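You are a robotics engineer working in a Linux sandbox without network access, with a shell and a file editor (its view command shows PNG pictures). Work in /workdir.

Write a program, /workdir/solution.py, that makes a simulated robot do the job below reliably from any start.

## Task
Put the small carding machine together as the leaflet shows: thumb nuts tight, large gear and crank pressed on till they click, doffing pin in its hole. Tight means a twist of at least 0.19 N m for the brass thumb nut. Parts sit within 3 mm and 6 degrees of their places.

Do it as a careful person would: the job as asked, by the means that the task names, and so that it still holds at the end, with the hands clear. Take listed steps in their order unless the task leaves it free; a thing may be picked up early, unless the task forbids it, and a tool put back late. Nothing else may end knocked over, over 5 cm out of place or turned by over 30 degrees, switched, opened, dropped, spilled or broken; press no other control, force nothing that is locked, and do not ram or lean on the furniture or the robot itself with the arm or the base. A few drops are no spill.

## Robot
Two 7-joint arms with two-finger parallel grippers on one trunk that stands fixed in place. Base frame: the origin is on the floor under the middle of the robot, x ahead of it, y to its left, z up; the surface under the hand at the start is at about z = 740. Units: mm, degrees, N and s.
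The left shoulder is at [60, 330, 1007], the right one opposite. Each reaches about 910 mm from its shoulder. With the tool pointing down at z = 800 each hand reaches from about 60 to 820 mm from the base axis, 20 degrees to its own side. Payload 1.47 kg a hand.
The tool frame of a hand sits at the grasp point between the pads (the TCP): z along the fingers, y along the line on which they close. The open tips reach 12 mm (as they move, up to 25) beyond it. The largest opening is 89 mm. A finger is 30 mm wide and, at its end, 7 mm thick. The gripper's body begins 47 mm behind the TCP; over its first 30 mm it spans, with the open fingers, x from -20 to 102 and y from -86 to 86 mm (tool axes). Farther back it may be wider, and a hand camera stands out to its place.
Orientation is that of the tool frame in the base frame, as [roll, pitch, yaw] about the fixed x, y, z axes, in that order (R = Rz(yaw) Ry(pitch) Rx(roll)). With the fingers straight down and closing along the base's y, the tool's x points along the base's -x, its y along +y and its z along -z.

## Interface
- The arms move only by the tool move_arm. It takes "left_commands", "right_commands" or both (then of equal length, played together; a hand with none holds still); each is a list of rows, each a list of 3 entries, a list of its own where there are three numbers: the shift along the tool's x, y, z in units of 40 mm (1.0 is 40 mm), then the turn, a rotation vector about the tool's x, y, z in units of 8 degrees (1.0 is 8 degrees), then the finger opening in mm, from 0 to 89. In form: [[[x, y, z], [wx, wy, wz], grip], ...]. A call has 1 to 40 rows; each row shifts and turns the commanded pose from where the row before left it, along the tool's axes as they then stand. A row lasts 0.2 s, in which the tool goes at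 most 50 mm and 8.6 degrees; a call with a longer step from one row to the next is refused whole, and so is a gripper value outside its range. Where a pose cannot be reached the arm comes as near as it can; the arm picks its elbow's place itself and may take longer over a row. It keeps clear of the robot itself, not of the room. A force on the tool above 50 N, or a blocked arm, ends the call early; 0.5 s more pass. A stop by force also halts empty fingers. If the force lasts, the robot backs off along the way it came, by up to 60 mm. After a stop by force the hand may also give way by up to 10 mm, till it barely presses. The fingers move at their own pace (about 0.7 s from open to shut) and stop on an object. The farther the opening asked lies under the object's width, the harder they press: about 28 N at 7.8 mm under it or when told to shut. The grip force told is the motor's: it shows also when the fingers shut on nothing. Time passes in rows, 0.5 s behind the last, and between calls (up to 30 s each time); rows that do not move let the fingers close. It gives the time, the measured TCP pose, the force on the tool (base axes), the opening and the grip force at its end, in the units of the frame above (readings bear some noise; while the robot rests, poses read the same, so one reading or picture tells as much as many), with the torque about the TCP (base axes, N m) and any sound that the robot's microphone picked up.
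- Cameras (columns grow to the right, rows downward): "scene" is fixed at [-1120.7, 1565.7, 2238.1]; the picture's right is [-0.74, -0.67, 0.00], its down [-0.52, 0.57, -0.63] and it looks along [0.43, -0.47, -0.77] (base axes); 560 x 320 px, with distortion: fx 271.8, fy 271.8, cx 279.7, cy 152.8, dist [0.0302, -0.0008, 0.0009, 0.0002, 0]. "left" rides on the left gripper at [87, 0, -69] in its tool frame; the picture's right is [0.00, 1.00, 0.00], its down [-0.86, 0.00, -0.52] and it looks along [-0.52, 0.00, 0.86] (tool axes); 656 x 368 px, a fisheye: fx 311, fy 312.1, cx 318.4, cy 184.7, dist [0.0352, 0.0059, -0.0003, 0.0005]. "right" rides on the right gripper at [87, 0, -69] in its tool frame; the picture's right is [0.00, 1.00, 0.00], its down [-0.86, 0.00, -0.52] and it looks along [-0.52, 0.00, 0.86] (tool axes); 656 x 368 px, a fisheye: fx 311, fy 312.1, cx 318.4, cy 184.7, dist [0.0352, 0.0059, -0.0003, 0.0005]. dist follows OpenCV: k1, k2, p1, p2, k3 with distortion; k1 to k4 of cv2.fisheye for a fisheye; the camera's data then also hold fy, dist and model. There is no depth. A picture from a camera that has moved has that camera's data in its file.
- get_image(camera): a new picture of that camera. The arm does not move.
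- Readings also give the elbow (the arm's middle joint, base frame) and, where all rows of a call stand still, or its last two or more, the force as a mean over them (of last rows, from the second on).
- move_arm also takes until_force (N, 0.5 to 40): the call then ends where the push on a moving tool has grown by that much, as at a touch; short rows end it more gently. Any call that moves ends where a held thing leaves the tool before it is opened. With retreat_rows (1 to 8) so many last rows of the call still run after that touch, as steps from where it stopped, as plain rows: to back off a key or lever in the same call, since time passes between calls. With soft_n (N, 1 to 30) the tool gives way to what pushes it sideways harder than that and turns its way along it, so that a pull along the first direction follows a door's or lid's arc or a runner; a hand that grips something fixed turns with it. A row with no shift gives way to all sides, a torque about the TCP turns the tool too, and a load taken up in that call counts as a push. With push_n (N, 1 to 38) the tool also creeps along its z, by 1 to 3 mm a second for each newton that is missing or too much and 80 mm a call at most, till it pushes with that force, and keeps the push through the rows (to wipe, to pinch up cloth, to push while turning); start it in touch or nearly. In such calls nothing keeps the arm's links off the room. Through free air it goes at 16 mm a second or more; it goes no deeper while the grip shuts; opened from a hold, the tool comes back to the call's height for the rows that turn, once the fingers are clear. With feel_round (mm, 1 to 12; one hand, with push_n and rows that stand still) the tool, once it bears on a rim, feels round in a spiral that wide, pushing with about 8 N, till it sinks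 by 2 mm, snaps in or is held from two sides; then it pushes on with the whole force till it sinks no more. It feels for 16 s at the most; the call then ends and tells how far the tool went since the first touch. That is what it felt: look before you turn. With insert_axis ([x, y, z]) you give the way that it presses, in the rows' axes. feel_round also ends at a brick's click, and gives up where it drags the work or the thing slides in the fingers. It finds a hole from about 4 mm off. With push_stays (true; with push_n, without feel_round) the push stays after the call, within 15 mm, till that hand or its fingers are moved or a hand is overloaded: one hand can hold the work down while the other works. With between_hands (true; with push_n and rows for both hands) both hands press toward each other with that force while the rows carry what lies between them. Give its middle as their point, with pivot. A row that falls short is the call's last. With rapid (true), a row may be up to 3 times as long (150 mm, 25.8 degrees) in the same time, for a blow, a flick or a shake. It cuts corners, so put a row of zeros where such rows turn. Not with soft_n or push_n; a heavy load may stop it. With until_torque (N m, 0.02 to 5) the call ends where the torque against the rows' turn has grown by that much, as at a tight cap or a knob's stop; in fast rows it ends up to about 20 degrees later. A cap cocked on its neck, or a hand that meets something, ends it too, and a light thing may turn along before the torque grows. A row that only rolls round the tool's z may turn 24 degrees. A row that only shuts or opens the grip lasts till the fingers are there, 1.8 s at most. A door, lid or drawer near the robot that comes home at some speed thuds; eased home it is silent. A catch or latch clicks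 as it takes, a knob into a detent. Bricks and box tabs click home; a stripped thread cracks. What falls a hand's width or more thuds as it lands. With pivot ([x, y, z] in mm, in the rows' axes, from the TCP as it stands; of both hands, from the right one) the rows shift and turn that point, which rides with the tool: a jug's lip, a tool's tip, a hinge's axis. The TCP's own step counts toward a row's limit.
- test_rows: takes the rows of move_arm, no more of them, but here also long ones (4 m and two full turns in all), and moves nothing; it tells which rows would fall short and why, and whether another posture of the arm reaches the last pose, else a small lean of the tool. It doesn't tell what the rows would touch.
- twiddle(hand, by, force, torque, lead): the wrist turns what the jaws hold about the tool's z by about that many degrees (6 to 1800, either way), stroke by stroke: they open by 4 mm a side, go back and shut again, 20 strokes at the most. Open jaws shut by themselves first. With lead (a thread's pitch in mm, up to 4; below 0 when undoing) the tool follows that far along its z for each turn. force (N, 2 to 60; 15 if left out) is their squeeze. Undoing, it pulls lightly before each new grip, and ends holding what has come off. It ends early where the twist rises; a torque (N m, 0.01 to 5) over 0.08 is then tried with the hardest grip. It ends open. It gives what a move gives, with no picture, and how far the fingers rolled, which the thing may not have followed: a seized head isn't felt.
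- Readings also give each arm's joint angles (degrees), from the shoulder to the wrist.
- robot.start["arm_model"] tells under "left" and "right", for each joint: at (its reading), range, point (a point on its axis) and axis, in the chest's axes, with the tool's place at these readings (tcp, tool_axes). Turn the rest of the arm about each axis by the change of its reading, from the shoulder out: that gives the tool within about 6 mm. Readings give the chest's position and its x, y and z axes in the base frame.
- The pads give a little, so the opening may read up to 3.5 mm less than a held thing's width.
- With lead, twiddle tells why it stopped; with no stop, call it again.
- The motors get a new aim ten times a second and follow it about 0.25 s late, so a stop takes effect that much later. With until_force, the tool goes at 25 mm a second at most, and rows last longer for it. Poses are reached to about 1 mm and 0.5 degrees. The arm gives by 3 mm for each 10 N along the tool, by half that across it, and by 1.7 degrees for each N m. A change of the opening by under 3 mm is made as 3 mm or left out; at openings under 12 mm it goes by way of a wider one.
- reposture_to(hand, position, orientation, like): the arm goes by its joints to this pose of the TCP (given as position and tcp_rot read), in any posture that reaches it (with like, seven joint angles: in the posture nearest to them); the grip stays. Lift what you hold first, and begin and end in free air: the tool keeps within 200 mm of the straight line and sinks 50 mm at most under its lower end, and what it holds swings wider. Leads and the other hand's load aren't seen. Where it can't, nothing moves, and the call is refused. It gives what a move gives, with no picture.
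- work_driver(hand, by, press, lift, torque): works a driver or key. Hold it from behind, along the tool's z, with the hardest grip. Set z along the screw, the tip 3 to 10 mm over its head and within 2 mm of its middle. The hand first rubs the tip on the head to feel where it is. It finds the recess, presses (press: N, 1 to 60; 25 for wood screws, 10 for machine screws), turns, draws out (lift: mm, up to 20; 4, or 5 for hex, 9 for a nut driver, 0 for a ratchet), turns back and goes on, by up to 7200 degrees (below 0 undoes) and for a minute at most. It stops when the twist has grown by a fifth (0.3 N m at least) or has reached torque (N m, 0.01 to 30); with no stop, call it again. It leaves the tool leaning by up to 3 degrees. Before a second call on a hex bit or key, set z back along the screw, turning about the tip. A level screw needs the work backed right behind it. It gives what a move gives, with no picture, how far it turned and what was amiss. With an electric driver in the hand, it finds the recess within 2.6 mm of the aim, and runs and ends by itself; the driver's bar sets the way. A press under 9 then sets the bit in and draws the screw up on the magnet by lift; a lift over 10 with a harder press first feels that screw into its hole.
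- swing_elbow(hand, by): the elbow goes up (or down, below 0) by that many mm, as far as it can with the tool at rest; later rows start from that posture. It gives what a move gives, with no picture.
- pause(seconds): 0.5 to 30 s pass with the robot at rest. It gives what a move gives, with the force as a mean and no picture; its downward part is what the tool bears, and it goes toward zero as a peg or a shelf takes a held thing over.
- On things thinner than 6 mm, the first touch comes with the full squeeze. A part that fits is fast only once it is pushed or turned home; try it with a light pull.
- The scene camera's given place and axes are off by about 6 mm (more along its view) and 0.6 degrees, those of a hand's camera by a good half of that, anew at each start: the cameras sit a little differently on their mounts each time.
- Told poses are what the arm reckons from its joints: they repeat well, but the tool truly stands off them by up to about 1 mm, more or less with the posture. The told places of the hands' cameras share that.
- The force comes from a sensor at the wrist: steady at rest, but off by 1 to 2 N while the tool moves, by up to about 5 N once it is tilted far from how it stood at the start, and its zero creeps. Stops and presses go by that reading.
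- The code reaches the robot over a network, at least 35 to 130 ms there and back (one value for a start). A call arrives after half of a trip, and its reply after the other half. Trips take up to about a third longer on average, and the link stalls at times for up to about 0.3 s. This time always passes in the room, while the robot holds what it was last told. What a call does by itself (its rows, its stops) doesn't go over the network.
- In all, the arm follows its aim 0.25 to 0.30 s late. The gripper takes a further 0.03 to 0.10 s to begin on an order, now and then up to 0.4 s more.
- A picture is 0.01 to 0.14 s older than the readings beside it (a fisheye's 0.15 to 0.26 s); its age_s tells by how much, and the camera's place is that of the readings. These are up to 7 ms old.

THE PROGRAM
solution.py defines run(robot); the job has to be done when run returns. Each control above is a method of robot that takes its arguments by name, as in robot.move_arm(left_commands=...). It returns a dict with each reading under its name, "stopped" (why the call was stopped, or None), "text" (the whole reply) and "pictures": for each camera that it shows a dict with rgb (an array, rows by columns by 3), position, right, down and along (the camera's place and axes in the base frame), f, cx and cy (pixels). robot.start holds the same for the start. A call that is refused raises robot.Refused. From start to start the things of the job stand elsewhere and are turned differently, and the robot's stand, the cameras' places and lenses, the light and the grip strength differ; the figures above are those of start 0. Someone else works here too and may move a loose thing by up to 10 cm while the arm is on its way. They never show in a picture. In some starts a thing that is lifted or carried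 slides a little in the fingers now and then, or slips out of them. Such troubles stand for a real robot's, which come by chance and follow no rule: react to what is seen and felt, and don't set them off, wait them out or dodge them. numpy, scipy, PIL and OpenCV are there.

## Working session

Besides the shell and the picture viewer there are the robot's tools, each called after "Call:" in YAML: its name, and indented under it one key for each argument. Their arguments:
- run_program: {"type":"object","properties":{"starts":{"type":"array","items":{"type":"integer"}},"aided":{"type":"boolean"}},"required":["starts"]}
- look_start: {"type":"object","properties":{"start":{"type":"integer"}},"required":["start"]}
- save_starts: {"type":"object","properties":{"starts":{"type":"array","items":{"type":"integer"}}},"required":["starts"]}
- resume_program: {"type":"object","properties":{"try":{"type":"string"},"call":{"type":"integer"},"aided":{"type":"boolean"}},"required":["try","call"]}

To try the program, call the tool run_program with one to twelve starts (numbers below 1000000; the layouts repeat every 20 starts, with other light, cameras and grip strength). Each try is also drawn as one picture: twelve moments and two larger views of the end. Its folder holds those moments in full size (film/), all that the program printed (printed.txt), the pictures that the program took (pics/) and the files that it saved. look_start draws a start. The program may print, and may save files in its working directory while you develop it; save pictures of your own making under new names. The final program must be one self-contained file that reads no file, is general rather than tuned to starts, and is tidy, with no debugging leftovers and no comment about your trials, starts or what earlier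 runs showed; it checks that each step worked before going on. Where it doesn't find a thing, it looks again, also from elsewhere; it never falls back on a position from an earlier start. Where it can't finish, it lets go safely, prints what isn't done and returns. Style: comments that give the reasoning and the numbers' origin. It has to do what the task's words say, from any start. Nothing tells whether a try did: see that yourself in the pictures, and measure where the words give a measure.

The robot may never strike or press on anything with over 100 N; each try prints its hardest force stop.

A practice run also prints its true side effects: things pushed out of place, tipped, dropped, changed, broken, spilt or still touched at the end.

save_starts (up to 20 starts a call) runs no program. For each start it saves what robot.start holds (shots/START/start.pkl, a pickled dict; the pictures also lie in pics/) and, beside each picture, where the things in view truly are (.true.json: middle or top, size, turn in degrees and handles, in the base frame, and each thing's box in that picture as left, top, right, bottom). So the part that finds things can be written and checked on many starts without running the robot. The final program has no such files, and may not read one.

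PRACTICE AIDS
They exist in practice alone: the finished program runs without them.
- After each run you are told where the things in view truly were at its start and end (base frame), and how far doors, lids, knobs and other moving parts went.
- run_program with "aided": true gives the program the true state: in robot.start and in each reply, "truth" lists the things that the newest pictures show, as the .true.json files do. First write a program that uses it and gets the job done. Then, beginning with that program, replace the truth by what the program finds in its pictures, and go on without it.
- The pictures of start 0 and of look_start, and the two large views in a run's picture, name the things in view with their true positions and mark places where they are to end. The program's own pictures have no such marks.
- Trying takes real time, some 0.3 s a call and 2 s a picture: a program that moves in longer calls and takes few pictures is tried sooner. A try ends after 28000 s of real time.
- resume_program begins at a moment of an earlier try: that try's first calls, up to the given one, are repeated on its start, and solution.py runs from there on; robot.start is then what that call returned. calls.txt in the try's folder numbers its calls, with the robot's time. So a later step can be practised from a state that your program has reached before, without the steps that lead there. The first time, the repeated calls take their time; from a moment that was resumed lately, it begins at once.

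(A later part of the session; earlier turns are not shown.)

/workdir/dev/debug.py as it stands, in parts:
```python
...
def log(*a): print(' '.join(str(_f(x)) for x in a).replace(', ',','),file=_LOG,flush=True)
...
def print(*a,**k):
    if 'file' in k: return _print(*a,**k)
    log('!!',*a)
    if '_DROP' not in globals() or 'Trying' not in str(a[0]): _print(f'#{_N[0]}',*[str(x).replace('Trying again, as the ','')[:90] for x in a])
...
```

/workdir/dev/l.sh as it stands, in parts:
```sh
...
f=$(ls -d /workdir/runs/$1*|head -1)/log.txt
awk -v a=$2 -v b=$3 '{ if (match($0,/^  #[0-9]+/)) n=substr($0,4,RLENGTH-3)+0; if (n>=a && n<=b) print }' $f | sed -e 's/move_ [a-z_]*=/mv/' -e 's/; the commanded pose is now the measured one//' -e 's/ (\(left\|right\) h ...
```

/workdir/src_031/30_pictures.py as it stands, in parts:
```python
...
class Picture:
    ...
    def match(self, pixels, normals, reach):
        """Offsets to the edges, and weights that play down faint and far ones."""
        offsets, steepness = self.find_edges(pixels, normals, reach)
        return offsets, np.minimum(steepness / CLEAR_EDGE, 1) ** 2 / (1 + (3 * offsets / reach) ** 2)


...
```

```bash
cd /workdir && sed -n '2270,2460p' runs/031_start300/log.txt | cut -c1-200 | sed -e 's/; the commanded pose is now the measured one//' | grep -v " image "
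```

```text
  #1886 t3821 r move_ right_c=2 [300.6,-380.2,1249.5] [-179.9,0.0,0.1] F [0.2,0.7,-1.0] M [-0.09,0.03,-0.01] w 49.6 0.1 q [-11,-32,0,97,0,115,-12] ely -310
  #1887 t3822 l repos [339.4,315.1,1202.5] [-179.9,-0.3,11.1] F [-0.8,0.6,-0.2] M [-0.11,-0.15,0.01] w 11.8 0.1 q [3,-31,0,106,0,105,14] ely 335
  #1888 t3823 l repos [399.0,218.6,1131.0] [-179.8,-0.3,27.6] F [-0.6,0.6,0.2] M [-0.1,-0.11,-0.01] w 11.8 0.0 q [19,-22,-1,112,0,90,46] ely 351
  #1889 t3825 l repos [452.1,133.2,1067.2] [179.9,0.0,42.6] F [-0.4,0.4,0.2] M [-0.08,-0.08,0.0] w 11.8 0.1 q [25,-8,1,109,0,79,69] ely 324
  #1890 t3826 l repos [491.5,68.2,1019.9] [-179.8,0.0,53.8] F [-0.4,0.5,-0.1] M [-0.1,-0.07,0.0] w 11.8 0.1 q [27,5,4,102,0,73,85] ely 290
  #1891 t3828 l move_ left_co=6 [491.2,69.6,949.7] [180.0,0.0,53.8] F [-0.6,0.4,0.1] M [-0.06,-0.11,0.0] w 11.8 0.0 q [27,7,4,111,-1,62,85] ely 286
  #1893 t3832 l repos [491.2,68.8,950.1] [-180.0,0.0,-116.2] F [-0.4,0.8,-0.4] M [-0.12,-0.08,0.01] w 11.8 0.0 q [29,7,3,111,0,62,-85] ely 285
  #1894 t3833 l move_ left_co=2 [491.3,68.7,950.1] [180.0,0.0,-116.1] F [-0.5,0.8,-0.2] M [-0.13,-0.09,0.01] w 11.8 0.1 q [29,7,3,111,0,62,-85] ely 285
frame left True <[491.3,69.7,740.0] hx0.9 z[0.0,0.0,1.0]> by [-0.1,0.8,0.0,-0.0,-0.0,-0.0] w 0.65
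  #1896 t3835 l repos [482.5,206.0,951.1] [-179.9,-0.2,-51.4] F [-0.7,0.5,0.1] M [-0.09,-0.14,0.0] w 11.8 0.1 q [21,-5,-5,125,0,60,-35] ely 324
  #1897 t3836 l move_ left_co=2 [482.5,205.6,950.9] [-179.9,-0.1,-51.5] F [-0.6,0.6,0.1] M [-0.1,-0.12,0.0] w 11.8 0.0 q [21,-5,-5,125,0,60,-35] ely 324
  #1899 t3838 l repos [482.6,206.1,951.1] [-179.9,-0.1,18.6] F [-0.8,0.6,-0.1] M [-0.1,-0.13,0.0] w 11.8 0.1 q [18,-4,-2,125,0,60,35] ely 322
  #1900 t3839 l move_ left_co=2 [482.5,206.1,951.1] [-179.9,-0.1,18.5] F [-0.8,0.5,-0.2] M [-0.09,-0.15,0.01] w 11.8 0.0 q [18,-4,-2,125,0,60,35] ely 322
refit pin True <[479.9,210.2,742.9] hx0.1 z[0.038,-0.057,0.998]> by [-1.5,1.2,-1.7,-0.1,1.0,0.1] w 0.45 [0.5,0.39]
  #1902 t3841 l repos [485.7,200.8,951.6] [-177.4,2.9,-15.2] F [-0.7,0.2,-0.3] M [-0.04,-0.12,0.0] w 11.8 0.0 q [19,-1,-1,121,-3,64,4] ely 316
  #1903 t3842 l move_ left_co=5 [486.6,200.8,903.3] [-177.4,2.9,-14.7] F [-0.5,0.4,0.2] M [-0.07,-0.09,0.0] w 28.1 0.0 q [19,2,-1,125,-3,56,5] ely 311
refit pin True <[479.8,210.2,743.1] hx0.1 z[0.04,-0.057,0.998]> by [-0.2,-0.1,0.2,-0.0,0.1,0.0] w 0.46 [0.5,0.4,0.44]
  #1905 t3844 l move_ left_co=3 [484.7,202.2,880.6] [-177.4,2.9,-14.7] F [-0.3,0.5,0.1] M [-0.08,-0.07,0.0] w 28.1 0.1 q [19,4,-1,127,-3,52,5] ely 308
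  #1906 t3846 l move_ left_co=7 until_f=5 [485.1,203.4,859.0] [-177.4,3.3,-14.9] F [-0.6,0.5,0.0] M [-0.09,-0.1,-0.01] w 28.1 0.1 q [19,6,-1,128,-3,49,5] ely 305
  #1907 t3847 l move_ left_co=2 [485.2,203.4,859.1] [-177.4,3.3,-14.9] F [-0.4,0.7,0.1] M [-0.1,-0.09,-0.01] w 18.5 27.3 q [19,6,-1,128,-3,49,5] ely 305
  #1908 t3850 l move_ left_co=13 until_f=15 [484.4,203.9,893.6] [-177.4,3.3,-14.9] F [-0.4,0.4,-0.5] M [-0.06,-0.08,0.0] w 18.5 28.0 q [19,2,-1,126,-3,55,4] ely 310
fetched pin left final True tilt 4.2 goal <[346.8,128.3,768.0] hx0.9 z[0.0,0.0,1.0]>
  #1909 t3852 l move_ left_co=4 [483.7,203.8,995.7] [-177.5,3.3,-15.0] F [-0.5,0.7,-0.4] M [-0.11,-0.08,0.0] w 18.5 28.0 q [18,-4,-1,116,-2,72,4] ely 320
  #1910 t3853 l move_ left_co=5 [347.7,128.2,984.6] [-179.9,0.1,-14.0] F [-0.6,0.7,0.1] M [-0.11,-0.11,0.01] w 32.9 0.0 q [25,-24,9,137,4,67,18] ely 353 heard: thud
  #1911 t3854 l pause seconds=0.5 [348.2,128.4,984.7] [-179.9,0.2,-14.0] F [-0.7,0.4,0.1] M [-0.07,-0.11,0.01] w 32.9 0.0 q [25,-24,9,137,4,67,18] ely 353
!! DROP pin <[347.1,128.9,868.5] hx1.0 z[0.003,-0.003,1.0]> in frame [-142.98,61.37,187.5]
  #1912 t3856 l move_ left_co=2 [348.2,128.4,984.7] [-179.9,0.2,-14.0] F [-0.7,0.5,0.2] M [-0.09,-0.13,0.0] w 0.0 22.8 q [25,-24,9,137,4,67,18] ely 353
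!! Trying again,as dropped pin.
  #1913 t3857 l move_ left_co=2 [348.2,128.4,984.7] [-179.9,0.2,-14.0] F [-0.6,0.5,0.0] M [-0.09,-0.12,0.01] w 11.8 0.1 q [25,-24,9,137,4,67,18] ely 353
  #1914 t3859 l move_ left_co=10 until_f=10 [347.7,128.1,1029.9] [-179.9,0.2,-14.0] F [-0.7,0.4,-0.1] M [-0.06,-0.11,0.0] w 11.8 0.1 q [25,-25,8,130,4,75,18] ely 355
  #1915 t3861 l repos [424.0,96.9,1030.4] [180.0,0.0,21.9] F [-0.5,0.5,0.4] M [-0.09,-0.11,0.0] w 11.8 0.2 q [27,-9,5,116,1,73,54] ely 323
  #1916 t3862 l repos [491.3,69.7,1030.0] [-180.0,-0.1,53.9] F [-0.6,0.5,-0.1] M [-0.09,-0.1,0.0] w 11.8 0.0 q [26,5,6,101,-1,74,86] ely 292
  #1917 t3864 l move_ left_co=7 [491.0,69.7,949.8] [179.9,-0.1,53.8] F [-0.5,0.7,0.0] M [-0.11,-0.09,0.01] w 11.8 0.2 q [25,7,6,111,-1,62,86] ely 287
  #1919 t3869 l repos [491.1,69.2,950.1] [179.9,-0.1,-116.2] F [-0.8,0.5,-0.1] M [-0.09,-0.13,0.0] w 11.8 0.1 q [30,7,1,111,0,62,-85] ely 284
  #1920 t3870 l move_ left_co=2 [491.1,69.3,950.1] [179.9,-0.1,-116.1] F [-0.7,0.4,-0.1] M [-0.09,-0.12,0.0] w 11.8 0.1 q [30,7,1,111,0,62,-85] ely 284
frame left True <[491.1,69.7,740.0] hx0.8 z[0.0,0.0,1.0]> by [-0.2,0.0,0.0,-0.0,0.0,-0.1] w 0.66
  #1922 t3871 l repos [412.4,101.8,949.9] [-179.8,0.0,-126.4] F [-0.4,0.4,0.2] M [-0.07,-0.08,0.0] w 11.8 0.0 q [30,-8,3,129,0,59,-94] ely 324
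  #1923 t3872 l repos [346.6,129.3,949.5] [-179.9,-0.1,-135.0] F [-0.6,0.5,0.0] M [-0.08,-0.1,0.0] w 11.8 0.1 q [35,-22,0,142,0,60,-100] ely 365
  #1924 t3873 l move_ left_co=2 [347.4,128.9,950.3] [180.0,-0.2,-134.9] F [-0.3,0.5,-0.3] M [-0.08,-0.06,0.0] w 11.8 0.0 q [34,-22,0,142,0,61,-100] ely 364
  #1926 t3876 l repos [347.5,128.9,950.2] [179.9,0.0,-35.1] F [-0.7,0.5,0.0] M [-0.09,-0.12,0.01] w 11.8 0.1 q [35,-22,0,142,0,60,0] ely 365
  #1927 t3877 l move_ left_co=2 [347.5,129.0,950.2] [179.9,0.0,-35.1] F [-0.6,0.4,-0.1] M [-0.06,-0.11,0.0] w 11.8 0.3 q [35,-22,0,142,0,60,0] ely 365
  #1929 t3880 l repos [347.6,129.1,950.1] [179.9,0.1,64.9] F [-0.5,0.7,-0.1] M [-0.11,-0.09,0.01] w 11.8 0.1 q [34,-22,0,142,0,60,100] ely 365
  #1930 t3880 l move_ left_co=2 [347.5,128.9,950.1] [179.9,0.0,64.8] F [-0.7,0.6,-0.1] M [-0.1,-0.12,0.01] w 11.8 0.1 q [34,-22,0,142,0,60,100] ely 365
refit pin True <[399.2,156.4,743.1] hx-104.9 z[-0.965,0.256,0.062]> by [51.9,27.7,3.1,59.3,-77.1,-82.0] w 0.48 [0.45,0.46,0.48]
== STEP 20 pin call 1931 real 5380 cpu 925
  #1932 t3892 l repos [342.3,171.9,950.7] [179.9,-0.1,5.6] F [-0.3,0.5,0.1] M [-0.08,-0.07,0.02] w 11.8 0.0 q [30,-28,0,146,0,62,35] ely 376
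  #1933 t3894 l move_ left_co=6 [342.5,171.2,876.5] [-179.9,0.0,5.7] F [-0.7,0.6,0.0] M [-0.09,-0.13,0.01] w 11.8 0.1 q [29,-21,0,154,0,47,35] ely 357
  #1935 t3896 l repos [307.1,191.1,876.7] [-179.9,-0.1,-64.3] F [-0.6,0.6,0.1] M [-0.1,-0.1,0.02] w 11.8 0.0 q [29,-31,0,161,0,50,-35] ely 381
  #1936 t3897 l move_ left_co=3 [307.8,190.6,846.1] [-180.0,0.1,-64.2] F [-0.6,0.5,0.0] M [-0.08,-0.11,0.01] w 11.8 0.1 q [29,-26,0,163,0,42,-35] ely 369
refit pin True <[400.5,158.7,743.4] hx-103.1 z[-0.972,0.227,0.065]> by [1.3,2.3,0.3,0.0,0.2,1.7] w 0.4 [0.39,0.4]
  #1938 t3916 l repos [300.6,182.1,846.8] [179.9,-3.8,166.7] F [-0.3,0.5,-0.1] M [-0.08,-0.06,0.02] w 11.8 0.1 q [32,-23,-1,160,1,46,-163] ely 367
  #1939 t3918 l move_ left_co=4 [300.5,181.8,812.6] [179.9,-3.8,166.8] F [-0.4,0.4,0.0] M [-0.08,-0.09,0.01] w 28.1 0.1 q [32,-17,-2,163,1,38,-163] ely 350
refit pin True <[400.5,158.7,743.1] hx-103.2 z[-0.971,0.227,0.079]> by [-0.0,0.0,-0.4,0.2,0.8,-0.0] w 0.38 [0.4,0.39,0.33]
  #1941 t3919 l move_ left_co=3 [299.1,182.2,791.0] [179.9,-4.3,167.3] F [-0.5,0.5,0.1] M [-0.08,-0.08,0.01] w 28.1 0.1 q [33,-12,-2,163,2,33,-163] ely 337
  #1942 t3921 l move_ left_co=7 until_f=5 [298.5,182.3,770.0] [-179.8,-4.5,166.4] F [-0.6,0.3,0.1] M [-0.05,-0.12,0.01] w 28.1 0.0 q [33,-7,-2,164,3,28,-165] ely 324
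  #1943 t3922 l move_ left_co=2 [298.5,182.2,770.1] [-179.8,-4.5,166.4] F [-0.7,0.4,0.1] M [-0.1,-0.12,0.01] w 18.5 27.9 q [33,-7,-2,164,3,28,-165] ely 324
  #1944 t3925 l move_ left_co=13 until_f=15 [298.8,182.1,804.9] [-179.8,-4.5,166.4] F [-0.7,0.2,-0.4] M [-0.04,-0.11,0.01] w 18.5 27.8 q [33,-15,-2,163,2,37,-164] ely 346
fetched pin left final False tilt 4.5 goal <[336.0,495.0,748.3] hx90.0 z[1.0,-0.0,0.0]>
  #1945 t3926 l move_ left_co=2 [299.2,183.0,834.9] [-179.7,-4.5,166.4] F [-0.5,0.8,-0.1] M [-0.13,-0.1,0.03] w 18.5 27.8 q [33,-21,-2,161,1,44,-164] ely 362
  #1946 t3928 l repos [331.3,251.7,834.6] [178.5,-3.5,-150.7] F [-0.6,0.4,-0.4] M [-0.06,-0.11,0.01] w 18.5 27.7 q [17,-21,-2,161,1,43,-136] ely 349
  #1947 t3929 l repos [359.5,314.5,835.2] [177.9,-1.6,-112.1] F [-0.5,0.4,-0.1] M [-0.08,-0.08,0.0] w 18.5 28.3 q [6,-18,-3,159,0,42,-109] ely 337
  #1948 t3930 l repos [397.4,395.5,835.1] [178.4,-0.1,-61.7] F [-0.6,0.0,-0.2] M [-0.02,-0.11,0.01] w 18.5 28.2 q [-6,-10,-5,152,0,40,-73] ely 335
  #1949 t3932 l repos [442.9,495.2,835.5] [-179.9,0.1,-0.1] F [-0.6,0.2,-0.4] M [-0.05,-0.11,0.01] w 18.5 28.0 q [-14,2,-9,138,0,39,-24] ely 354
  #1950 t3934 l move_ left_co=4 [442.8,494.8,801.4] [-179.9,0.1,-0.2] F [-0.6,0.3,0.0] M [-0.05,-0.12,0.01] w 18.5 27.4 q [-14,7,-9,140,2,33,-25] ely 360
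  #1951 t3937 l move_ left_co=15 until_f=3.4 [443.2,494.8,769.9] [-180.0,-0.2,0.1] F [-0.4,0.7,0.0] M [-0.11,-0.09,0.01] w 18.5 28.1 q [-15,12,-8,140,4,28,-26] ely 366 STOP 13 (left hand): touch
  #1952 t3938 l move_ left_co=2 [443.2,494.8,769.8] [-180.0,-0.2,0.1] F [-0.3,0.3,0.3] M [-0.06,-0.06,0.01] w 22.9 0.1 q [-15,12,-8,140,4,28,-26] ely 366
  #1953 t3940 l move_ left_co=5 [442.8,495.0,814.6] [-180.0,-0.2,0.1] F [-0.5,0.3,0.0] M [-0.06,-0.09,0.01] w 22.9 0.0 q [-14,5,-9,139,1,35,-24] ely 357
  #1954 t3941 l repos [394.1,495.4,844.7] [179.8,-0.3,-8.7] F [-0.8,0.2,-0.5] M [-0.03,-0.12,0.0] w 22.9 0.0 q [-24,-7,-2,147,0,40,-35] ely 339
  #1955 t3942 l move_ left_co=2 [395.1,495.3,845.0] [179.9,0.1,-8.8] F [-0.6,0.4,0.0] M [-0.07,-0.11,0.0] w 22.9 0.0 q [-24,-7,-2,146,0,40,-35] ely 339
  #1957 t3944 l repos [395.0,495.2,844.9] [179.9,0.1,61.4] F [-0.6,0.6,0.1] M [-0.09,-0.1,0.01] w 22.9 0.0 q [-28,-7,2,147,0,40,35] ely 337
  #1958 t3946 l move_ left_co=2 [395.0,495.2,844.9] [179.9,0.1,61.3] F [-0.6,0.5,-0.1] M [-0.08,-0.1,0.0] w 22.9 0.0 q [-28,-7,2,147,0,40,35] ely 337
refit pin True <[339.3,493.2,737.4] hx89.8 z[0.992,-0.003,0.127]> by [3.3,-1.8,-10.9,-0.0,-7.3,-0.2] w 0.41 [0.42,0.39]
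  #1960 t3954 l repos [416.5,494.3,844.9] [-175.8,10.1,45.2] F [-0.6,-0.1,0.2] M [0.01,-0.11,0.01] w 22.9 0.1 q [-27,4,2,132,-1,55,21] ely 361
  #1961 t3955 l repos [438.1,493.5,844.8] [-174.6,21.0,29.1] F [-0.8,0.2,0.0] M [-0.04,-0.13,0.04] w 22.9 0.0 q [-22,15,0,118,-3,69,8] ely 377
  #1962 t3956 l repos [455.6,493.4,845.4] [-175.9,29.8,15.4] F [-1.0,0.1,-0.4] M [-0.02,-0.1,0.02] w 22.9 0.1 q [-21,24,2,105,-7,80,-2] ely 388
  #1963 t3957 l repos [471.3,493.0,845.5] [179.8,37.9,-0.4] F [-0.8,0.2,-0.5] M [-0.04,-0.07,0.02] w 22.9 0.1 q [-16,33,0,93,-10,91,-13] ely 386
  #1964 t3958 l move_ left_co=4 [472.1,492.9,809.6] [-179.7,37.4,-0.1] F [-0.5,0.4,-0.5] M [-0.07,-0.05,0.05] w 28.9 0.1 q [-16,36,0,95,-10,86,-12] ely 388
refit pin True <[339.2,493.1,737.2] hx89.9 z[0.992,-0.002,0.125]> by [-0.1,-0.1,-0.2,0.0,0.1,0.0] w 0.41 [0.43,0.38,0.4]
  #1966 t3960 l move_ left_co=3 [457.3,492.7,791.3] [179.8,38.0,0.1] F [-0.7,0.3,-0.4] M [-0.04,-0.06,0.03] w 28.9 0.1 q [-16,36,-1,99,-10,83,-12] ely 390
  #1967 t3962 l move_ left_co=7 until_f=5 [443.9,492.6,773.9] [-179.6,37.9,0.0] F [-0.5,0.5,-0.4] M [-0.07,-0.04,0.05] w 28.9 0.0 q [-16,35,-1,103,-10,79,-12] ely 390
  #1968 t3963 l move_ left_co=2 [444.0,492.6,774.0] [-179.6,37.9,0.0] F [-0.3,0.4,-0.3] M [-0.06,-0.03,0.05] w 18.5 28.5 q [-16,35,-1,103,-10,79,-12] ely 390
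  #1969 t3966 l move_ left_co=13 until_f=15 [444.2,492.5,809.4] [-179.6,37.9,0.0] F [-0.8,0.4,-0.3] M [-0.06,-0.1,0.05] w 18.5 27.7 q [-16,31,-1,102,-10,83,-12] ely 385
fetched pin left final True tilt 37.9 goal <[346.7,128.6,768.0] hx-14.2 z[0.0,0.0,1.0]>
  #1970 t3967 l move_ left_co=3 [444.1,491.8,859.1] [-179.8,37.7,-0.2] F [-0.8,0.4,-0.5] M [-0.06,-0.1,0.06] w 18.5 27.8 q [-16,27,-1,101,-10,89,-14] ely 380
  #1971 t3968 l repos [429.3,438.2,874.8] [168.7,26.8,-19.5] F [-0.8,0.4,-0.6] M [-0.07,-0.1,0.05] w 18.5 27.4 q [-13,14,0,115,-4,80,-29] ely 358
  #1972 t3970 l repos [410.1,363.8,895.9] [160.8,7.9,-40.7] F [-0.8,0.4,-0.2] M [-0.07,-0.12,0.06] w 18.5 28.3 q [-13,-2,3,129,7,72,-52] ely 337
  #1973 t3971 l repos [389.8,289.4,917.6] [159.7,-12.1,-58.9] F [-0.4,0.3,-0.3] M [-0.06,-0.08,0.04] w 18.5 27.4 q [-4,-13,-1,139,20,69,-76] ely 330
  #1974 t3972 l repos [369.3,215.0,939.6] [166.2,-31.5,-79.6] F [-0.6,0.3,-0.1] M [-0.04,-0.1,0.07] w 18.5 27.8 q [3,-20,-3,145,34,69,-100] ely 335
  #1975 t3973 l repos [352.1,151.1,957.6] [180.0,-45.1,-104.0] F [-0.6,0.1,-0.5] M [-0.05,-0.08,0.09] w 18.5 27.7 q [5,-21,0,147,48,71,-122] ely 335
  #1976 t3974 l move_ left_co=2 [352.4,151.5,957.7] [180.0,-45.1,-103.9] F [-0.8,0.1,-0.6] M [-0.06,-0.1,0.1] w 18.5 27.5 q [5,-21,0,147,48,71,-122] ely 335
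hold pin [-0.48,-0.07,-0.48] [0.01,1.19,-0.0] agree [0.51,0.77] frame 0.48
  #1978 t3976 l move_ left_co=5 [352.3,150.1,938.9] [179.9,-43.9,-104.2] F [-0.5,0.5,-0.3] M [-0.07,-0.07,0.07] w 18.5 27.5 q [5,-19,1,148,48,68,-124] ely 334
     rel [0.0,-0.2,62.2,-0.1,0.1,-0.1]
  #1979 t3978 l move_ left_co=27 until_f=3.5 [352.2,150.1,932.0] [179.9,-43.9,-104.2] F [-0.5,0.3,0.2] M [-0.08,-0.07,0.08] w 18.5 28.3 q [6,-19,1,149,48,67,-125] ely 334 STOP 6 (left hand): touch
     rel [-0.1,-0.2,55.3,-0.1,0.1,-0.1]
  #1980 t3979 l move_ left_co=4 [353.4,149.7,934.5] [179.9,-43.9,-104.2] F [-0.5,0.3,-0.3] M [-0.04,-0.07,0.06] w 18.5 27.7 q [6,-19,1,148,48,68,-124] ely 334
     rel [1.1,-0.6,57.8,-0.1,0.1,-0.1]
  #1981 t3980 l move_ left_co=24 until_f=3.5 [352.9,149.8,931.8] [179.9,-43.9,-104.2] F [-0.9,0.7,0.3] M [-0.05,-0.08,0.1] w 18.5 27.7 q [6,-18,1,149,48,67,-125] ely 334 STOP 4 (left hand): touch
     rel [0.6,-0.5,55.1,-0.1,0.1,-0.1]
  #1982 t3982 l move_ left_co=4 [352.7,150.7,935.1] [180.0,-43.4,-104.2] F [-0.5,0.2,-0.3] M [-0.04,-0.08,0.07] w 18.5 27.6 q [6,-19,1,148,48,67,-124] ely 334
     rel [0.8,1.2,58.2,0.4,-0.1,-0.0]
  #1983 t3983 l move_ left_co=25 until_f=3.5 [353.1,151.1,931.8] [180.0,-43.4,-104.3] F [-0.9,0.4,0.3] M [-0.07,-0.09,0.1] w 18.5 27.9 q [6,-19,1,149,48,67,-124] ely 334 STOP 4 (left hand): touch
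     rel [1.2,1.6,54.9,0.4,-0.1,-0.1]
  #1984 t3985 l move_ left_co=4 [351.5,151.3,934.8] [-180.0,-43.9,-104.3] F [-0.6,0.5,-0.2] M [-0.06,-0.08,0.09] w 18.5 28.2 q [6,-19,0,149,48,68,-124] ely 334
     rel [-0.7,1.0,58.1,-0.1,0.0,-0.1]
  #1985 t3986 l move_ left_co=25 until_f=3.5 [351.6,151.3,931.7] [-180.0,-43.9,-104.3] F [-0.5,0.6,0.1] M [-0.08,-0.04,0.06] w 18.5 27.8 q [6,-19,0,149,48,67,-125] ely 334 STOP 4 (left hand): touch
     rel [-0.6,1.0,55.0,-0.1,0.0,-0.1]
  #1986 t3987 l move_ left_co=4 [351.1,150.0,935.0] [-180.0,-43.9,-104.3] F [-0.7,0.1,-0.3] M [-0.03,-0.1,0.09] w 18.5 28.0 q [6,-19,0,149,48,68,-124] ely 334
     rel [-1.1,-0.3,58.3,-0.1,0.0,-0.1]
  #1987 t3989 l move_ left_co=25 until_f=3.5 [351.4,150.0,931.8] [-179.9,-43.9,-103.8] F [-0.6,0.4,0.1] M [-0.08,-0.07,0.07] w 18.5 28.3 q [6,-19,0,149,49,67,-125] ely 334 STOP 4 (left hand): touch
     rel [-0.4,-0.4,55.1,-0.1,-0.1,0.4]
  #1988 t3990 l move_ left_co=4 [350.7,149.0,934.7] [-179.9,-43.9,-104.3] F [-0.8,0.4,-0.5] M [-0.07,-0.1,0.11] w 18.5 27.7 q [6,-19,0,149,48,67,-124] ely 334
     rel [-1.3,-1.4,58.0,-0.1,-0.1,-0.1]
  #1989 t3991 l move_ left_co=24 until_f=3.5 [351.2,149.2,931.6] [-179.9,-43.8,-104.3] F [-0.8,0.2,0.1] M [-0.01,-0.09,0.09] w 18.5 27.9 q [6,-19,0,149,48,67,-125] ely 334 STOP 4 (left hand): touch
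     rel [-0.8,-1.0,54.9,-0.0,-0.1,-0.1]
  #1990 t3993 l move_ left_co=4 [352.3,149.7,935.2] [-179.9,-43.9,-104.3] F [-0.7,0.3,-0.4] M [-0.06,-0.08,0.08] w 18.5 27.7 q [6,-19,0,149,48,68,-124] ely 334
     rel [0.3,-0.7,58.5,-0.1,-0.1,-0.1]
  #1991 t3994 l move_ left_co=25 until_f=3.5 [352.2,148.8,931.7] [-179.9,-43.9,-104.3] F [-0.8,0.2,0.3] M [-0.04,-0.11,0.09] w 18.5 27.5 q [6,-19,0,149,48,67,-125] ely 334 STOP 4 (left hand): touch
     rel [0.2,-1.6,55.0,-0.1,-0.1,-0.1]
  #1992 t3995 l move_ left_co=4 [354.5,150.8,934.1] [-179.9,-43.9,-104.3] F [-0.8,0.4,-0.3] M [-0.07,-0.1,0.11] w 18.5 28.6 q [6,-18,0,148,48,67,-125] ely 334
     rel [2.5,0.4,57.4,-0.1,-0.1,-0.1]
  #1993 t3997 l move_ left_co=24 until_f=3.5 [354.8,150.8,931.8] [-179.9,-43.9,-104.3] F [-0.7,0.2,0.5] M [-0.03,-0.1,0.08] w 18.5 27.4 q [6,-18,0,148,48,67,-125] ely 334 STOP 4 (left hand): touch
     rel [2.8,0.4,55.1,-0.1,-0.1,-0.1]
  #1994 t3998 l move_ left_co=4 [353.4,151.6,934.8] [-179.9,-43.9,-104.3] F [-0.6,0.3,-0.3] M [-0.06,-0.08,0.08] w 18.5 28.1 q [6,-19,0,148,48,68,-125] ely 334
     rel [1.4,1.2,58.1,-0.1,-0.1,-0.1]
  #1995 t4004 l move_ left_co=25 until_f=3.5 [353.0,151.0,888.9] [-179.9,-43.9,-104.3] F [-0.9,0.5,0.0] M [-0.04,-0.11,0.11] w 18.5 28.1 q [7,-13,0,151,52,61,-131] ely 331
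     rel [1.0,0.6,12.2,-0.1,-0.1,-0.1]
  #1996 t4006 l move_ left_co=8 until_f=4.0 [354.0,151.8,877.1] [-179.9,-43.9,-104.3] F [-0.7,0.4,0.2] M [-0.04,-0.1,0.09] w 18.5 27.5 q [7,-11,0,151,53,60,-133] ely 330 STOP 8 (left hand): touch
     rel [2.0,1.4,0.4,-0.1,-0.1,-0.1]
  #1997 t4007 l move_ left_co=2 [354.0,151.8,877.1] [-179.9,-43.9,-104.3] F [-0.9,0.2,-0.1] M [-0.05,-0.12,0.11] w 21.8 0.0 q [7,-11,0,151,53,60,-133] ely 330
  #1998 t4009 l move_ left_co=5 [361.7,182.1,909.5] [-179.9,-43.9,-104.3] F [-0.9,0.1,-0.2] M [-0.04,-0.1,0.1] w 21.8 0.1 q [4,-14,-3,148,46,67,-130] ely 334
  #1999 t4010 l repos [405.0,144.3,922.5] [-179.1,-29.4,-108.6] F [-0.9,0.4,-0.3] M [-0.09,-0.12,0.06] w 21.8 0.0 q [15,-10,-1,139,35,58,-115] ely 332
  #2000 t4011 l repos [437.6,116.2,933.6] [-178.8,-18.3,-111.7] F [-0.8,0.0,-0.1] M [-0.02,-0.14,0.05] w 21.8 0.0 q [17,-5,4,130,23,56,-103] ely 319
  #2001 t4012 l repos [469.6,88.3,943.3] [-179.6,-7.3,-114.4] F [-0.8,0.3,-0.2] M [-0.05,-0.13,0.03] w 21.8 0.1 q [20,2,8,119,8,58,-91] ely 302
  #2002 t4013 l repos [491.3,69.8,950.2] [179.9,-0.1,-116.1] F [-0.9,0.2,-0.2] M [-0.05,-0.15,0.0] w 21.8 0.1 q [30,7,2,111,0,62,-85] ely 284
  #2003 t4014 l move_ left_co=2 [491.0,69.8,950.1] [179.9,-0.1,-116.1] F [-0.9,0.6,-0.2] M [-0.1,-0.15,0.01] w 21.8 0.1 q [30,7,2,111,0,62,-85] ely 285
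  #2005 t4018 l repos [491.3,70.2,950.0] [179.8,0.1,53.7] F [-0.7,0.3,-0.1] M [-0.06,-0.13,0.02] w 21.8 0.1 q [36,7,-5,111,1,61,84] ely 282
  #2006 t4019 l move_ left_co=2 [491.4,70.3,949.9] [179.8,0.1,53.6] F [-0.8,0.4,-0.1] M [-0.08,-0.14,0.0] w 21.8 0.0 q [36,7,-5,111,1,61,84] ely 282
frame left True <[491.2,69.8,740.0] hx0.8 z[0.0,0.0,1.0]> by [0.1,0.1,0.0,-0.0,0.0,-0.0] w 0.66
  #2008 t4021 l repos [418.8,99.6,948.1] [179.8,0.1,26.6] F [-0.7,0.4,0.1] M [-0.08,-0.12,0.0] w 21.8 0.0 q [37,-7,-4,128,0,59,60] ely 323
  #2009 t4022 l repos [346.7,129.3,947.6] [179.9,-0.3,0.1] F [-0.7,0.6,0.1] M [-0.09,-0.12,0.01] w 21.8 0.0 q [36,-22,-1,142,0,60,36] ely 367
  #2010 t4023 l move_ left_co=2 [347.0,129.4,947.7] [-180.0,0.2,0.0] F [-0.7,0.2,0.0] M [-0.04,-0.13,0.01] w 21.8 0.1 q [36,-22,-1,142,0,60,35] ely 366
  #2012 t4025 l repos [346.8,128.5,947.5] [180.0,0.1,-70.3] F [-0.7,0.4,-0.1] M [-0.08,-0.12,0.0] w 21.8 0.0 q [35,-22,0,142,0,60,-35] ely 365
  #2013 t4026 l move_ left_co=2 [346.8,128.5,947.5] [-180.0,0.1,-70.1] F [-0.6,0.3,-0.1] M [-0.07,-0.12,0.01] w 21.8 0.0 q [35,-22,0,142,0,60,-35] ely 365
confirm pin [0.0,-0.2,-0.2,-0.0,0.0,-0.0] w 0.14
confirm pin [-5.7,-3.9,-4.7,-2.6,1.5,0.0] w 0.18
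== STEP 21 end call 2014 real 5543 cpu 951
!! done 21
  #2015 t4028 l repos [334.7,194.3,1026.9] [-179.7,-0.2,-51.9] F [-1.1,0.5,0.6] M [-0.09,-0.18,0.0] w 21.8 0.1 q [26,-34,0,138,0,76,-26] ely 383
  #2016 t4029 l repos [320.7,268.7,1116.1] [179.9,0.0,-31.2] F [-1.1,0.4,0.5] M [-0.06,-0.18,0.01] w 21.8 0.0 q [13,-40,0,126,0,93,-18] ely 363
  #2017 t4030 l repos [308.8,333.6,1194.3] [179.8,0.1,-12.8] F [-1.1,0.7,0.5] M [-0.11,-0.19,0.01] w 21.8 0.0 q [-1,-37,0,111,0,106,-14] ely 329
  #2018 t4031 l repos [300.2,380.0,1250.5] [179.9,-0.1,0.0] F [-0.8,0.2,0.0] M [-0.05,-0.13,0.0] w 21.8 0.0 q [-11,-32,0,97,0,115,-12] ely 309
  #2019 t4032 l move_ left_co=2 [300.2,380.1,1250.3] [180.0,0.0,-0.1] F [-1.0,0.5,-0.1] M [-0.08,-0.16,0.0] w 21.8 0.0 q [-11,-32,0,97,0,115,-12] ely 309
```

```bash
cd /workdir && cat > tmp/cw.py <<'E'
import glob,re,collections
import numpy as np
d=collections.defaultdict(list)
for f in sorted(glob.glob('runs/02[6-9]_*/log.txt')+glob.glob('runs/031_*/log.txt')):
    L=[l for l in open(f) if l.startswith('confirm')]
    i=0
    L2=[]
    for l in L:
        m=re.match(r'confirm (.*?) \[(.*)\] w ([-\d.]+)',l)
        if m: L2.append((m.group(1),m.group(2),float(m.group(3))))
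    for a,b in zip(L2[::2],L2[1::2]):
        if a[0]==b[0]: d[a[0]].append((max(a[2],b[2]),a[2],b[2],f[5:17]))
        else: print('mis',f,a,b)
for k,v in d.items():
    v.sort()
    print(k,len(v),np.percentile([x[0] for x in v],[10,50,90]).round(2),v[:5])
E
python3 tmp/cw.py | cut -c1-330 | head -40
```

```text
block 195 [0.51 0.56 0.61] [(0.48, 0.4, 0.48, '027_start157'), (0.49, 0.47, 0.49, '029_start182'), (0.49, 0.47, 0.49, '031_start307'), (0.49, 0.49, 0.48, '027_start140'), (0.49, 0.49, 0.49, '026_start119')]
pan 47 [0.55 0.58 0.61] [(0.5, 0.49, 0.5, '029_start182'), (0.53, 0.52, 0.53, '029_start185'), (0.53, 0.52, 0.53, '031_start314'), (0.53, 0.53, 0.53, '028_start164'), (0.54, 0.52, 0.54, '029_start193')]
drum 43 [0.43 0.47 0.51] [(0.4, 0.4, 0.39, '027_start158'), (0.42, 0.37, 0.42, '028_start166'), (0.42, 0.41, 0.42, '028_start171'), (0.43, 0.37, 0.43, '027_start153'), (0.43, 0.42, 0.43, '031_start304')]
roller 42 [0.33 0.36 0.4 ] [(0.3, 0.26, 0.3, '027_start154'), (0.3, 0.3, 0.3, '027_start158'), (0.33, 0.3, 0.33, '028_start171'), (0.33, 0.3, 0.33, '028_start176'), (0.33, 0.32, 0.33, '029_start198')]
rail 81 [0.67 0.7  0.75] [(0.61, 0.61, 0.59, '029_start182'), (0.65, 0.61, 0.65, '027_start159'), (0.65, 0.64, 0.65, '031_start300'), (0.65, 0.65, 0.65, '028_start168'), (0.65, 0.65, 0.65, '029_start195')]
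nut 155 [0.45 0.52 0.57] [(0.12, 0.09, 0.12, '029_start199'), (0.39, 0.38, 0.39, '027_start159'), (0.41, 0.24, 0.41, '031_start314'), (0.41, 0.26, 0.41, '031_start314'), (0.42, 0.24, 0.42, '031_start314')]
small gear 33 [0.52 0.56 0.62] [(0.49, 0.46, 0.49, '031_start303'), (0.49, 0.47, 0.49, '028_start166'), (0.49, 0.47, 0.49, '029_start193'), (0.52, 0.5, 0.52, '031_start300'), (0.53, 0.52, 0.53, '028_start169')]
large gear 33 [0.53 0.6  0.69] [(0.5, 0.48, 0.5, '027_start140'), (0.51, 0.43, 0.51, '031_start314'), (0.51, 0.5, 0.51, '029_start180'), (0.53, 0.51, 0.53, '028_start171'), (0.53, 0.53, 0.52, '027_start153')]
crank 33 [0.53 0.56 0.59] [(0.51, 0.51, 0.51, '028_start166'), (0.53, 0.48, 0.53, '029_start195'), (0.53, 0.51, 0.53, '031_start314'), (0.53, 0.52, 0.53, '029_start198'), (0.53, 0.53, 0.53, '028_start171')]
post 65 [0.5  0.58 0.62] [(0.48, 0.45, 0.48, '031_start314'), (0.48, 0.47, 0.48, '027_start158'), (0.48, 0.48, 0.48, '029_start182'), (0.49, 0.47, 0.49, '031_start300'), (0.49, 0.47, 0.49, '031_start314')]
brush 31 [0.61 0.63 0.68] [(0.58, 0.57, 0.58, '031_start314'), (0.59, 0.59, 0.59, '028_start172'), (0.6, 0.6, 0.6, '031_start302'), (0.61, 0.6, 0.61, '029_start188'), (0.61, 0.6, 0.61, '029_start197')]
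pin 32 [0.4  0.43 0.46] [(0.18, 0.14, 0.18, '031_start300'), (0.38, 0.33, 0.38, '029_start182'), (0.4, 0.35, 0.4, '031_start314'), (0.4, 0.36, 0.4, '027_start153'), (0.4, 0.37, 0.4, '029_start193')]
```

```bash
cd /workdir && cat src/25_parts.py; cat src/45_grasps.py
```

```text
# ----------------------------------------------------------------------------
# The kit, measured from pictures. The frame's x runs from the pan's end to the
# drum's, the gears go on its -y side, and its z starts at the table. Round
# parts have their axis along z; the others have their origin under their middle.
# ----------------------------------------------------------------------------

WALL_Y, WALL_TOP, ROLLER_X, DRUM_X, SHAFT_Z = 61.0, 84.3, -19.0, 60.0, 78.0
STUDS_X, STUD_TOP, PIN_X, RAIL_TOP = (-99.0, 140.0), 105.3, -143.5, 96.3

FRAME = Shape(
    mirrored([(-159.7, 159.7, 52, 69.8, 0, 62.2), (-159.7, -31.5, 52, 69.8, 62.2, WALL_TOP),
              (-6.4, 47.4, 52, 69.8, 62.2, WALL_TOP), (72.5, 159.7, 52, 69.8, 62.2, WALL_TOP)], 1)
    + [(-159.7, -147, -52, 52, 8.6, 60.3), (-147, -135, -52, 52, 8.6, 50.2), (-60, -47, -52, 52, 25, 50.2),
       (-47, -43, -52, 52, 25, 53.3), (138, 158, -52, 52, 8.6, 35.3), (-159.7, 159.7, -52, 52, 6, 8.6)],
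    [(x, y, 2.5, WALL_TOP, STUD_TOP) for x in STUDS_X for y in (-WALL_Y, WALL_Y)],
    [(PIN_X, WALL_Y, 2.8, WALL_TOP)], step=6)
TRAY = Shape([(-170, 170, -130, 130, 0, 6)] + mirrored([(166, 170, -130, 130, 6, 12.5)], 0)
             + mirrored([(-170, 170, 126, 130, 6, 12.5)], 1), step=10)
RACK = Shape([(-12, 12, -51, 51, 0, 24.4)], step=4)
BLOCK = Shape([(-11.8, 11.8, -12.4, 12.4, 0, 9.3)] + mirrored(mirrored(
    [(6, 11.8, 0, 12.4, 9.3, 22), (11.8, 15.8, 9.5, 12.4, 0, 22)], 1), 0), step=2)
PAN = Shape([(-49, 49, -50.8, 50.8, 0, 2.8), (-49, -46.2, -50.8, 50.8, 2.8, 42)]
            + mirrored([(-46.2, 30, 49, 50.8, 2.8, 14.2)], 1), step=4)
ROLLER = Shape(rods=[(0, 0, 18, -45, 45), (0, 0, 4.4, -79, 75), (0, 0, 3.8, 75, 93)], step=3, teeth=3.5)
DRUM = Shape(rods=[(0, 0, 49.5, -45, 45), (0, 0, 4.4, -79, 75), (0, 0, 3.8, 75, 108)], step=4, teeth=4.5)
RAIL = Shape([(-131, 131, -8.8, 8.8, 0, 12)], holes=[
    (s * x, 0, r, z) for s in (-1, 1) for x, r in ((119.5, 3.5), (39.5, 4.2)) for z in (0, 12)], step=4)
NUT = Shape(rods=[(0, 0, 13, 7.2, 17.2), (0, 0, 12, 17.2, 18.2), (0, 0, 7.2, 0, 7.2)],
            holes=[(0, 0, 3.6, 0), (0, 0, 3.6, 18.2)], step=2)
SMALL_GEAR = Shape(rods=[(0, 0, 19.4, 0, 8), (0, 0, 10.6, 8, 17.8)], holes=[(0, 0, 4, 0), (0, 0, 4, 17.8)], step=2)
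LARGE_GEAR = Shape(rods=[(0, 0, 60.4, 0, 8), (0, 0, 12.7, 8, 27.7)], holes=[(0, 0, 4, 0), (0, 0, 4, 27.7)], step=3)
CRANK = Shape([(0, 60, -7.1, 7.1, 0, 6)], [(0, 0, 11.8, 0, 15.8), (52, 0, 8, 10, 55)],
              [(0, 0, 4, 0), (0, 0, 4, 15.8)], step=2)
POST = Shape(rods=[(0, 0, 6.9, 10.5, 60), (0, 0, 3.4, 0, 70)], step=2)
BRUSH = Shape([(-11, 11, -74, 74, 13, 26), (-7, 7, -45, 45, 0, 13)],
              holes=[(0, y, 4.5, z) for y in (-WALL_Y, WALL_Y) for z in (13, 26)], step=3)
PIN = Shape(rods=[(0, 0, 2.5, 0, 58), (0, 0, 6.7, 58, 80), (0, 0, 8.3, 80, 118)], step=2.5)


# ----------------------------------------------------------------------------
# How the parts can be held, and where they go.
# ----------------------------------------------------------------------------

# T: the tool in the part's frame; width: the part's between the pads; cost: how much worse it is
# than the best one; final: whether the part can be built in when held so; put: the tool in the frame
# of the part's goal as it lets go; give: the share of the width that may go as the part turns square between
# the pads; square: what T then becomes, if that is known.
Grasp = collections.namedtuple("Grasp", "T width cost final put give square", defaults=(None, 0, None))


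def tilt_of(T):
    return angle_between(T[..., :3, 2], -Z)


def grasps(point, across, toward, width, depth, final=(), spins=(0, 180), slides=(0, -9, 9), cost=0, pitches=None):
    """Grasps of a point, with the pads closing across and the fingers pointing toward, their tips so
    deep beyond it. They may be spun about the fingers' direction, pitched about the closing line and
    slid along the pads' width. final lists the pitches fit for building in, the best first."""
    start = pose(point, np.array([np.cross(across, toward), across, toward]).T)
    best = final[0] if final else 0
    return [Grasp(start @ turn(Z, spin) @ turn(Y, pitch) @ shift(slide, 0, depth - finger_tip(width)), width,
                  cost + min(abs(pitch - best), 60) / 15 + abs(slide) / 5, pitch in final)
            for spin in spins for pitch in pitches or {*final, *range(-180, 180, 15)} for slide in slides]


def by_the_shaft(at, rolls, pitch, final=False):
    """Grasps across a shaft, rolled about it from upright and with the hand leaning off the part's body.
    The deeper the shaft lies between the pads, the further it can sag before it runs off them."""
    return [grasp for roll in rolls for spin, lean in ((0, pitch * np.sign(at)), (180, -pitch * np.sign(at)))
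            for depth in (17, 13, 9)
            for grasp in grasps((0, 0, at), apply(turn(Z, roll), X), apply(turn(Z, roll), -Y),
                                7.6 if at > 0 else 8.8, depth, [lean] * final, [spin], [0],
                                min(abs(abs(roll) - abs(rolls[0])) / 3, 5) + (17 - depth) / 5, [lean])]


def across_the_rail(at, roll):
    R = turn(X, roll)
    return grasps((at, 0, 6), apply(R, Y), apply(R, -Z), np.abs(apply(R, Y)) @ (0, 17.6, 12), 3, slides=[0],
                  cost=abs(at) / 40 + (roll % 90 > 0), pitches=[0, 180])


def by_the_rim(angle, slant):
    """Grasps of the large gear's rim. Where it stands on its hub, the hand has to come at it slanting."""
    point, ways = apply(turn(Z, angle), (53, 0, 4)), [turn(Z, angle) @ turn(Y, tilt) for tilt in (slant, 0)]
    askew, square = (grasps(point, apply(R, Z), apply(R, -X), 8 + slant / 4, 6, slides=[0], cost=2, pitches=[0])
                     for R in ways)
    return [grasp._replace(give=slant / 80, square=other.T) for grasp, other in zip(askew, square)]


def by_the_corner(height, width, pitches, final=()):
    """Slanting grasps of a round thing that lies low, with the pads' corners just past its middle."""
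    return grasps((0, 0, height), Y, -Z, width, 1, final, ROUND, (-9, 9), 2, pitches)


def pinches(thing):
    """All ways to get the pads round some piece of a thing as it lies: the tool's poses, the widths and
    the costs. Where the pads meet it askew, it turns itself square as they close; but it must not still be
    getting wider at their edges."""
    skin = apply(thing.T, thing.shape.skin[::1 + len(thing.shape.skin) // 1500])
    cells = np.unique((skin - thing.middle) @ thing.T[:3, :3] // 20, axis=0, return_inverse=True)[1].ravel()
    along = heading(max(thing.T[:3, :3].T * (thing.shape.high - thing.shape.low)[:, None], key=lambda v: v[:2] @ v[:2]))
    turns = np.array([down(0, 0, 0, yaw) @ turn(X, roll) @ turn(Y, pitch) for yaw in np.arange(0, 180, 15) + along
                      for roll in (0, -15, 15, -30, 30, -50, 50) for pitch in range(-60, 61, 15)])
    found, span = [], 40 if thing.shape.radius < 40 else 25  # the jaws go round all of a small thing
    for centre in [thing.middle] + [skin[cells == cell].mean(0) for cell in set(cells)]:
        x, y, z = np.moveaxis((skin[np.linalg.norm(skin - centre, axis=1) < 45] - centre) @ turns[:, :3, :3], -1, 0)
        for depth in -3, 1, 5, 10:
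            ends, inner_ends = (np.array([
                np.where((np.abs(x) < 15 - edge) & (np.abs(y) < span) & (z < depth - edge), side * y, -99).max(1)
                for side in (-1, 1)]) for edge in (0, 3))
            good = ((ends - inner_ends).max(0) < 1) & (ends.sum(0) > 2)
            tools, widths = moved(turns[good], centre), ends.sum(0)[good]
            tools[:, :3, 3] += (tools[:, :3, 1] * (widths / 2 - ends[0, good])[:, None]
                                + tools[:, :3, 2] * (depth - finger_tip(widths))[:, None])
            costs = np.linalg.norm(centre - thing.middle) / 15 + widths / 10 - depth / 5 + tilt_of(tools) / 30
            found += [(tools @ turn(Z, spin), widths, costs) for spin in (0, 180)]
    return map(np.concatenate, zip(*found))


def presses(thing, yaw):
    """Ways to set the shut fingertips down on a thing: the tool's poses, and their costs."""
    skin = apply(thing.T, thing.shape.skin)
    cells = np.unique((skin - thing.middle + 15)[:, :2] // 30, axis=0, return_inverse=True)[1].ravel()
    spots = np.array([points[points[:, 2] > points[:, 2].max() - 0.5].mean(0)
                      for points in (skin[cells == cell] for cell in set(cells))])
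    turns = np.array([down(0, 0, 0, yaw + turned) @ turn(X, roll) @ turn(Y, pitch) for turned in range(0, 360, 30)
                      for roll in (0, -20, 20, -40, 40) for pitch in (0, -20, 20, -40, 40)])
    turns[:, :3, 3] -= [tips[tips[:, 2] < tips[:, 2].min() + 0.5].mean(0) for tips in apply_each(turns, fingertips(0))]
    tools = np.array([moved(turns, spot) for spot in spots])
    costs = np.linalg.norm((spots - thing.middle)[:, :2], axis=1)[:, None] / 15 + tilt_of(turns) / 15
    return tools.reshape(-1, 4, 4), costs.ravel()


ROUND = range(0, 360, 15)
SLANTS = (-45, 45, -60, 60)  # for posts and pin that lie: they can't be stood on the table to be gripped anew
HUB_PITCHES = (-10, -15, -20)  # keep the wrist off the table while a gear goes on sideways
GRASPS = {
    "block": grasps((0, 0, 15), Y, -Z, 24.8, 5, [0], pitches=[0]) + grasps((0, 0, 11), Y, -Z, 24.8, -1, cost=1)
    + grasps((0, 0, 11), X, -Z, 31.8, 2, cost=1) + grasps((0, 0, 11), Z, Y, 22, 0, cost=1),
    "pan": grasps((-47.6, 0, 24), X, -Z, 2.8, 10, [0]),
    # The drum is wider than the hand opens. Its 0.4 N m would twist its shaft between upright pads, which
    # hold 0.3 N m by friction; with the hand rolled, most of it bears on their faces instead.
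    "drum": by_the_shaft(93, (65, -65, 60, -60, 55, -55, 50, -50), 12, True) + by_the_shaft(93, (50, -50, 35, -35), 0)
    + by_the_shaft(-66, (50, -50, 35, -35), 0),
    # The roller sags when held by its shaft. Held by its body, it goes in next to the drum with the hand slanting.
    "roller": [grasp for roll in (0, -15, 15, -30, 30) for grasp in grasps(
        (0, 0, 0), apply(turn(Z, roll), X), apply(turn(Z, roll), -Y), 42.9, 5, [0], slides=[0], pitches=[0, -30, 30])]
    + [grasp._replace(cost=grasp.cost + 6)
       for grasp in by_the_shaft(91, (15, -15, 20, -20, 10, -10, 0, 30, -30, 45, -45), 0, True)]
    + by_the_shaft(-66, (0, 20, -20, 40, -40), 0),
    "rail": [grasp for x in (-27, 27) for grasp in grasps((x, 0, 9), Y, -Z, 17.6, 3, [0], slides=[0])]
    + [grasp for x in (-90, -60, 0, 60, 90) for roll in (0, -20, 20, 90) for grasp in across_the_rail(x, roll)],
    "nut": grasps((0, 0, 12.3), Y, -Z, 26, 4.3, [0], ROUND, pitches=range(-90, 91, 15))
    + by_the_corner(12.3, 26, (135, -135, 150, -150)),
    "small gear": grasps((0, 0, 14.5), Y, -Z, 21.2, 3.1, HUB_PITCHES, ROUND, [0])
    + grasps((0, 0, 5), Y, -Z, 37, 2.5, spins=range(0, 360, 30), cost=2),
    "large gear": grasps((0, 0, 20), Y, -Z, 25.4, 8, HUB_PITCHES, ROUND, [0])
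    + [grasp for angle in ROUND for slant in (0, 35) for grasp in by_the_rim(angle, slant)],
    "crank": grasps((0, 0, 10), Y, -Z, 23.6, 4.5, HUB_PITCHES, (0, -30, 30), [0])
    + grasps((0, 0, 7.9), Z, Y, 15.8, 2, pitches=[0, 180], cost=1)
    + grasps((52, 0, 42), Y, -Z, 16, 4, spins=range(0, 360, 30), cost=1),
    "post": grasps((0, 0, 52), Y, -Z, 13.8, 6, (0, -15, 15), ROUND) + by_the_corner(48, 13.8, SLANTS, SLANTS),
    "brush": grasps((0, 0, 19.5), X, -Z, 22, 5.5, [0], slides=(0, -15, 15))
    + grasps((0, 0, 19.5), X, Z, 22, 2, cost=2, pitches=[0])
    + grasps((0, 0, 13), Z, X, 26, 3, cost=2, pitches=(0, 180)),
    "pin": grasps((0, 0, 98), Y, -Z, 16.5, 7, (0, -15, 15), ROUND) + by_the_corner(98, 16.5, SLANTS, SLANTS)}
# Pairs of grasps that have the frame's middle between them: by its end bars, or by its walls.
FRAME_GRASPS = [pair for one, other in [
    [((-147.3, 0, 44), X, 24.7), ((148, 0, 27), X, 20)],
    *[[((near, y, 76), Y, 17.8), ((far, -y, 76), Y, 17.8)]
      for near, far in ((-125, 115), (-70, 95)) for y in (-WALL_Y, WALL_Y)]]
    for pair in itertools.product(*[grasps(point, across, -Z, width, 7, slides=[0], pitches=[0])
                                    for point, across, width in (one, other)])]

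# T: the part's place in the frame; way: the direction it comes from; lead: how far out it may first
# touch; stop: how far out it is let go; push: the force that takes it home, if it is felt in.
Seat = collections.namedtuple("Seat", "name T lead stop push way", defaults=(0, 0, Z))
SIDES = (-WALL_Y, WALL_Y)
ALONG_SHAFT = turn(X, 90)
HANGING = ALONG_SHAFT @ turn(Z, -90)
CLICKING = ("large gear", "crank")
# In the leaflet's order.
SEATS = [
    *[Seat("block", shift(x, y, 62.2), 22, push=10) for x in (DRUM_X, ROLLER_X) for y in SIDES],
    # The pan is brought in over the lip at its front, and only then drawn back and set down.
    Seat("pan", shift(-97, 0, 50.2), 35, stop=5),
    Seat("drum", shift(DRUM_X, 0, SHAFT_Z) @ ALONG_SHAFT, 60),
    # For want of room for the fingers, the roller slides the last bit down its slots by itself, and a rail
    # down its studs.
    Seat("roller", shift(ROLLER_X, 0, SHAFT_Z) @ ALONG_SHAFT, 30, stop=5),
    *[Seat("rail", shift(20.5, y, WALL_TOP), 21, stop=11) for y in SIDES],
    # The thread takes a nut 3 mm down its stud.
    *[Seat("nut", shift(x, y, RAIL_TOP), 9, stop=5.8, push=5) for x, y in zip(STUDS_X * 2, SIDES + SIDES[::-1])],
    Seat("small gear", shift(DRUM_X, -75, SHAFT_Z) @ HANGING, 33, push=12, way=-Y),
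    Seat("large gear", shift(ROLLER_X, -75, SHAFT_Z) @ HANGING, 18, push=20, way=-Y),
    Seat("crank", shift(DRUM_X, -93, SHAFT_Z) @ HANGING, 15, push=20, way=-Y),
    *[Seat("post", shift(DRUM_X, y, RAIL_TOP - 10.5), 10.5, push=8) for y in SIDES],
    Seat("brush", shift(DRUM_X, 0, 132.8), 10),
    Seat("pin", shift(PIN_X, WALL_Y, 28), 56, push=6)]
```

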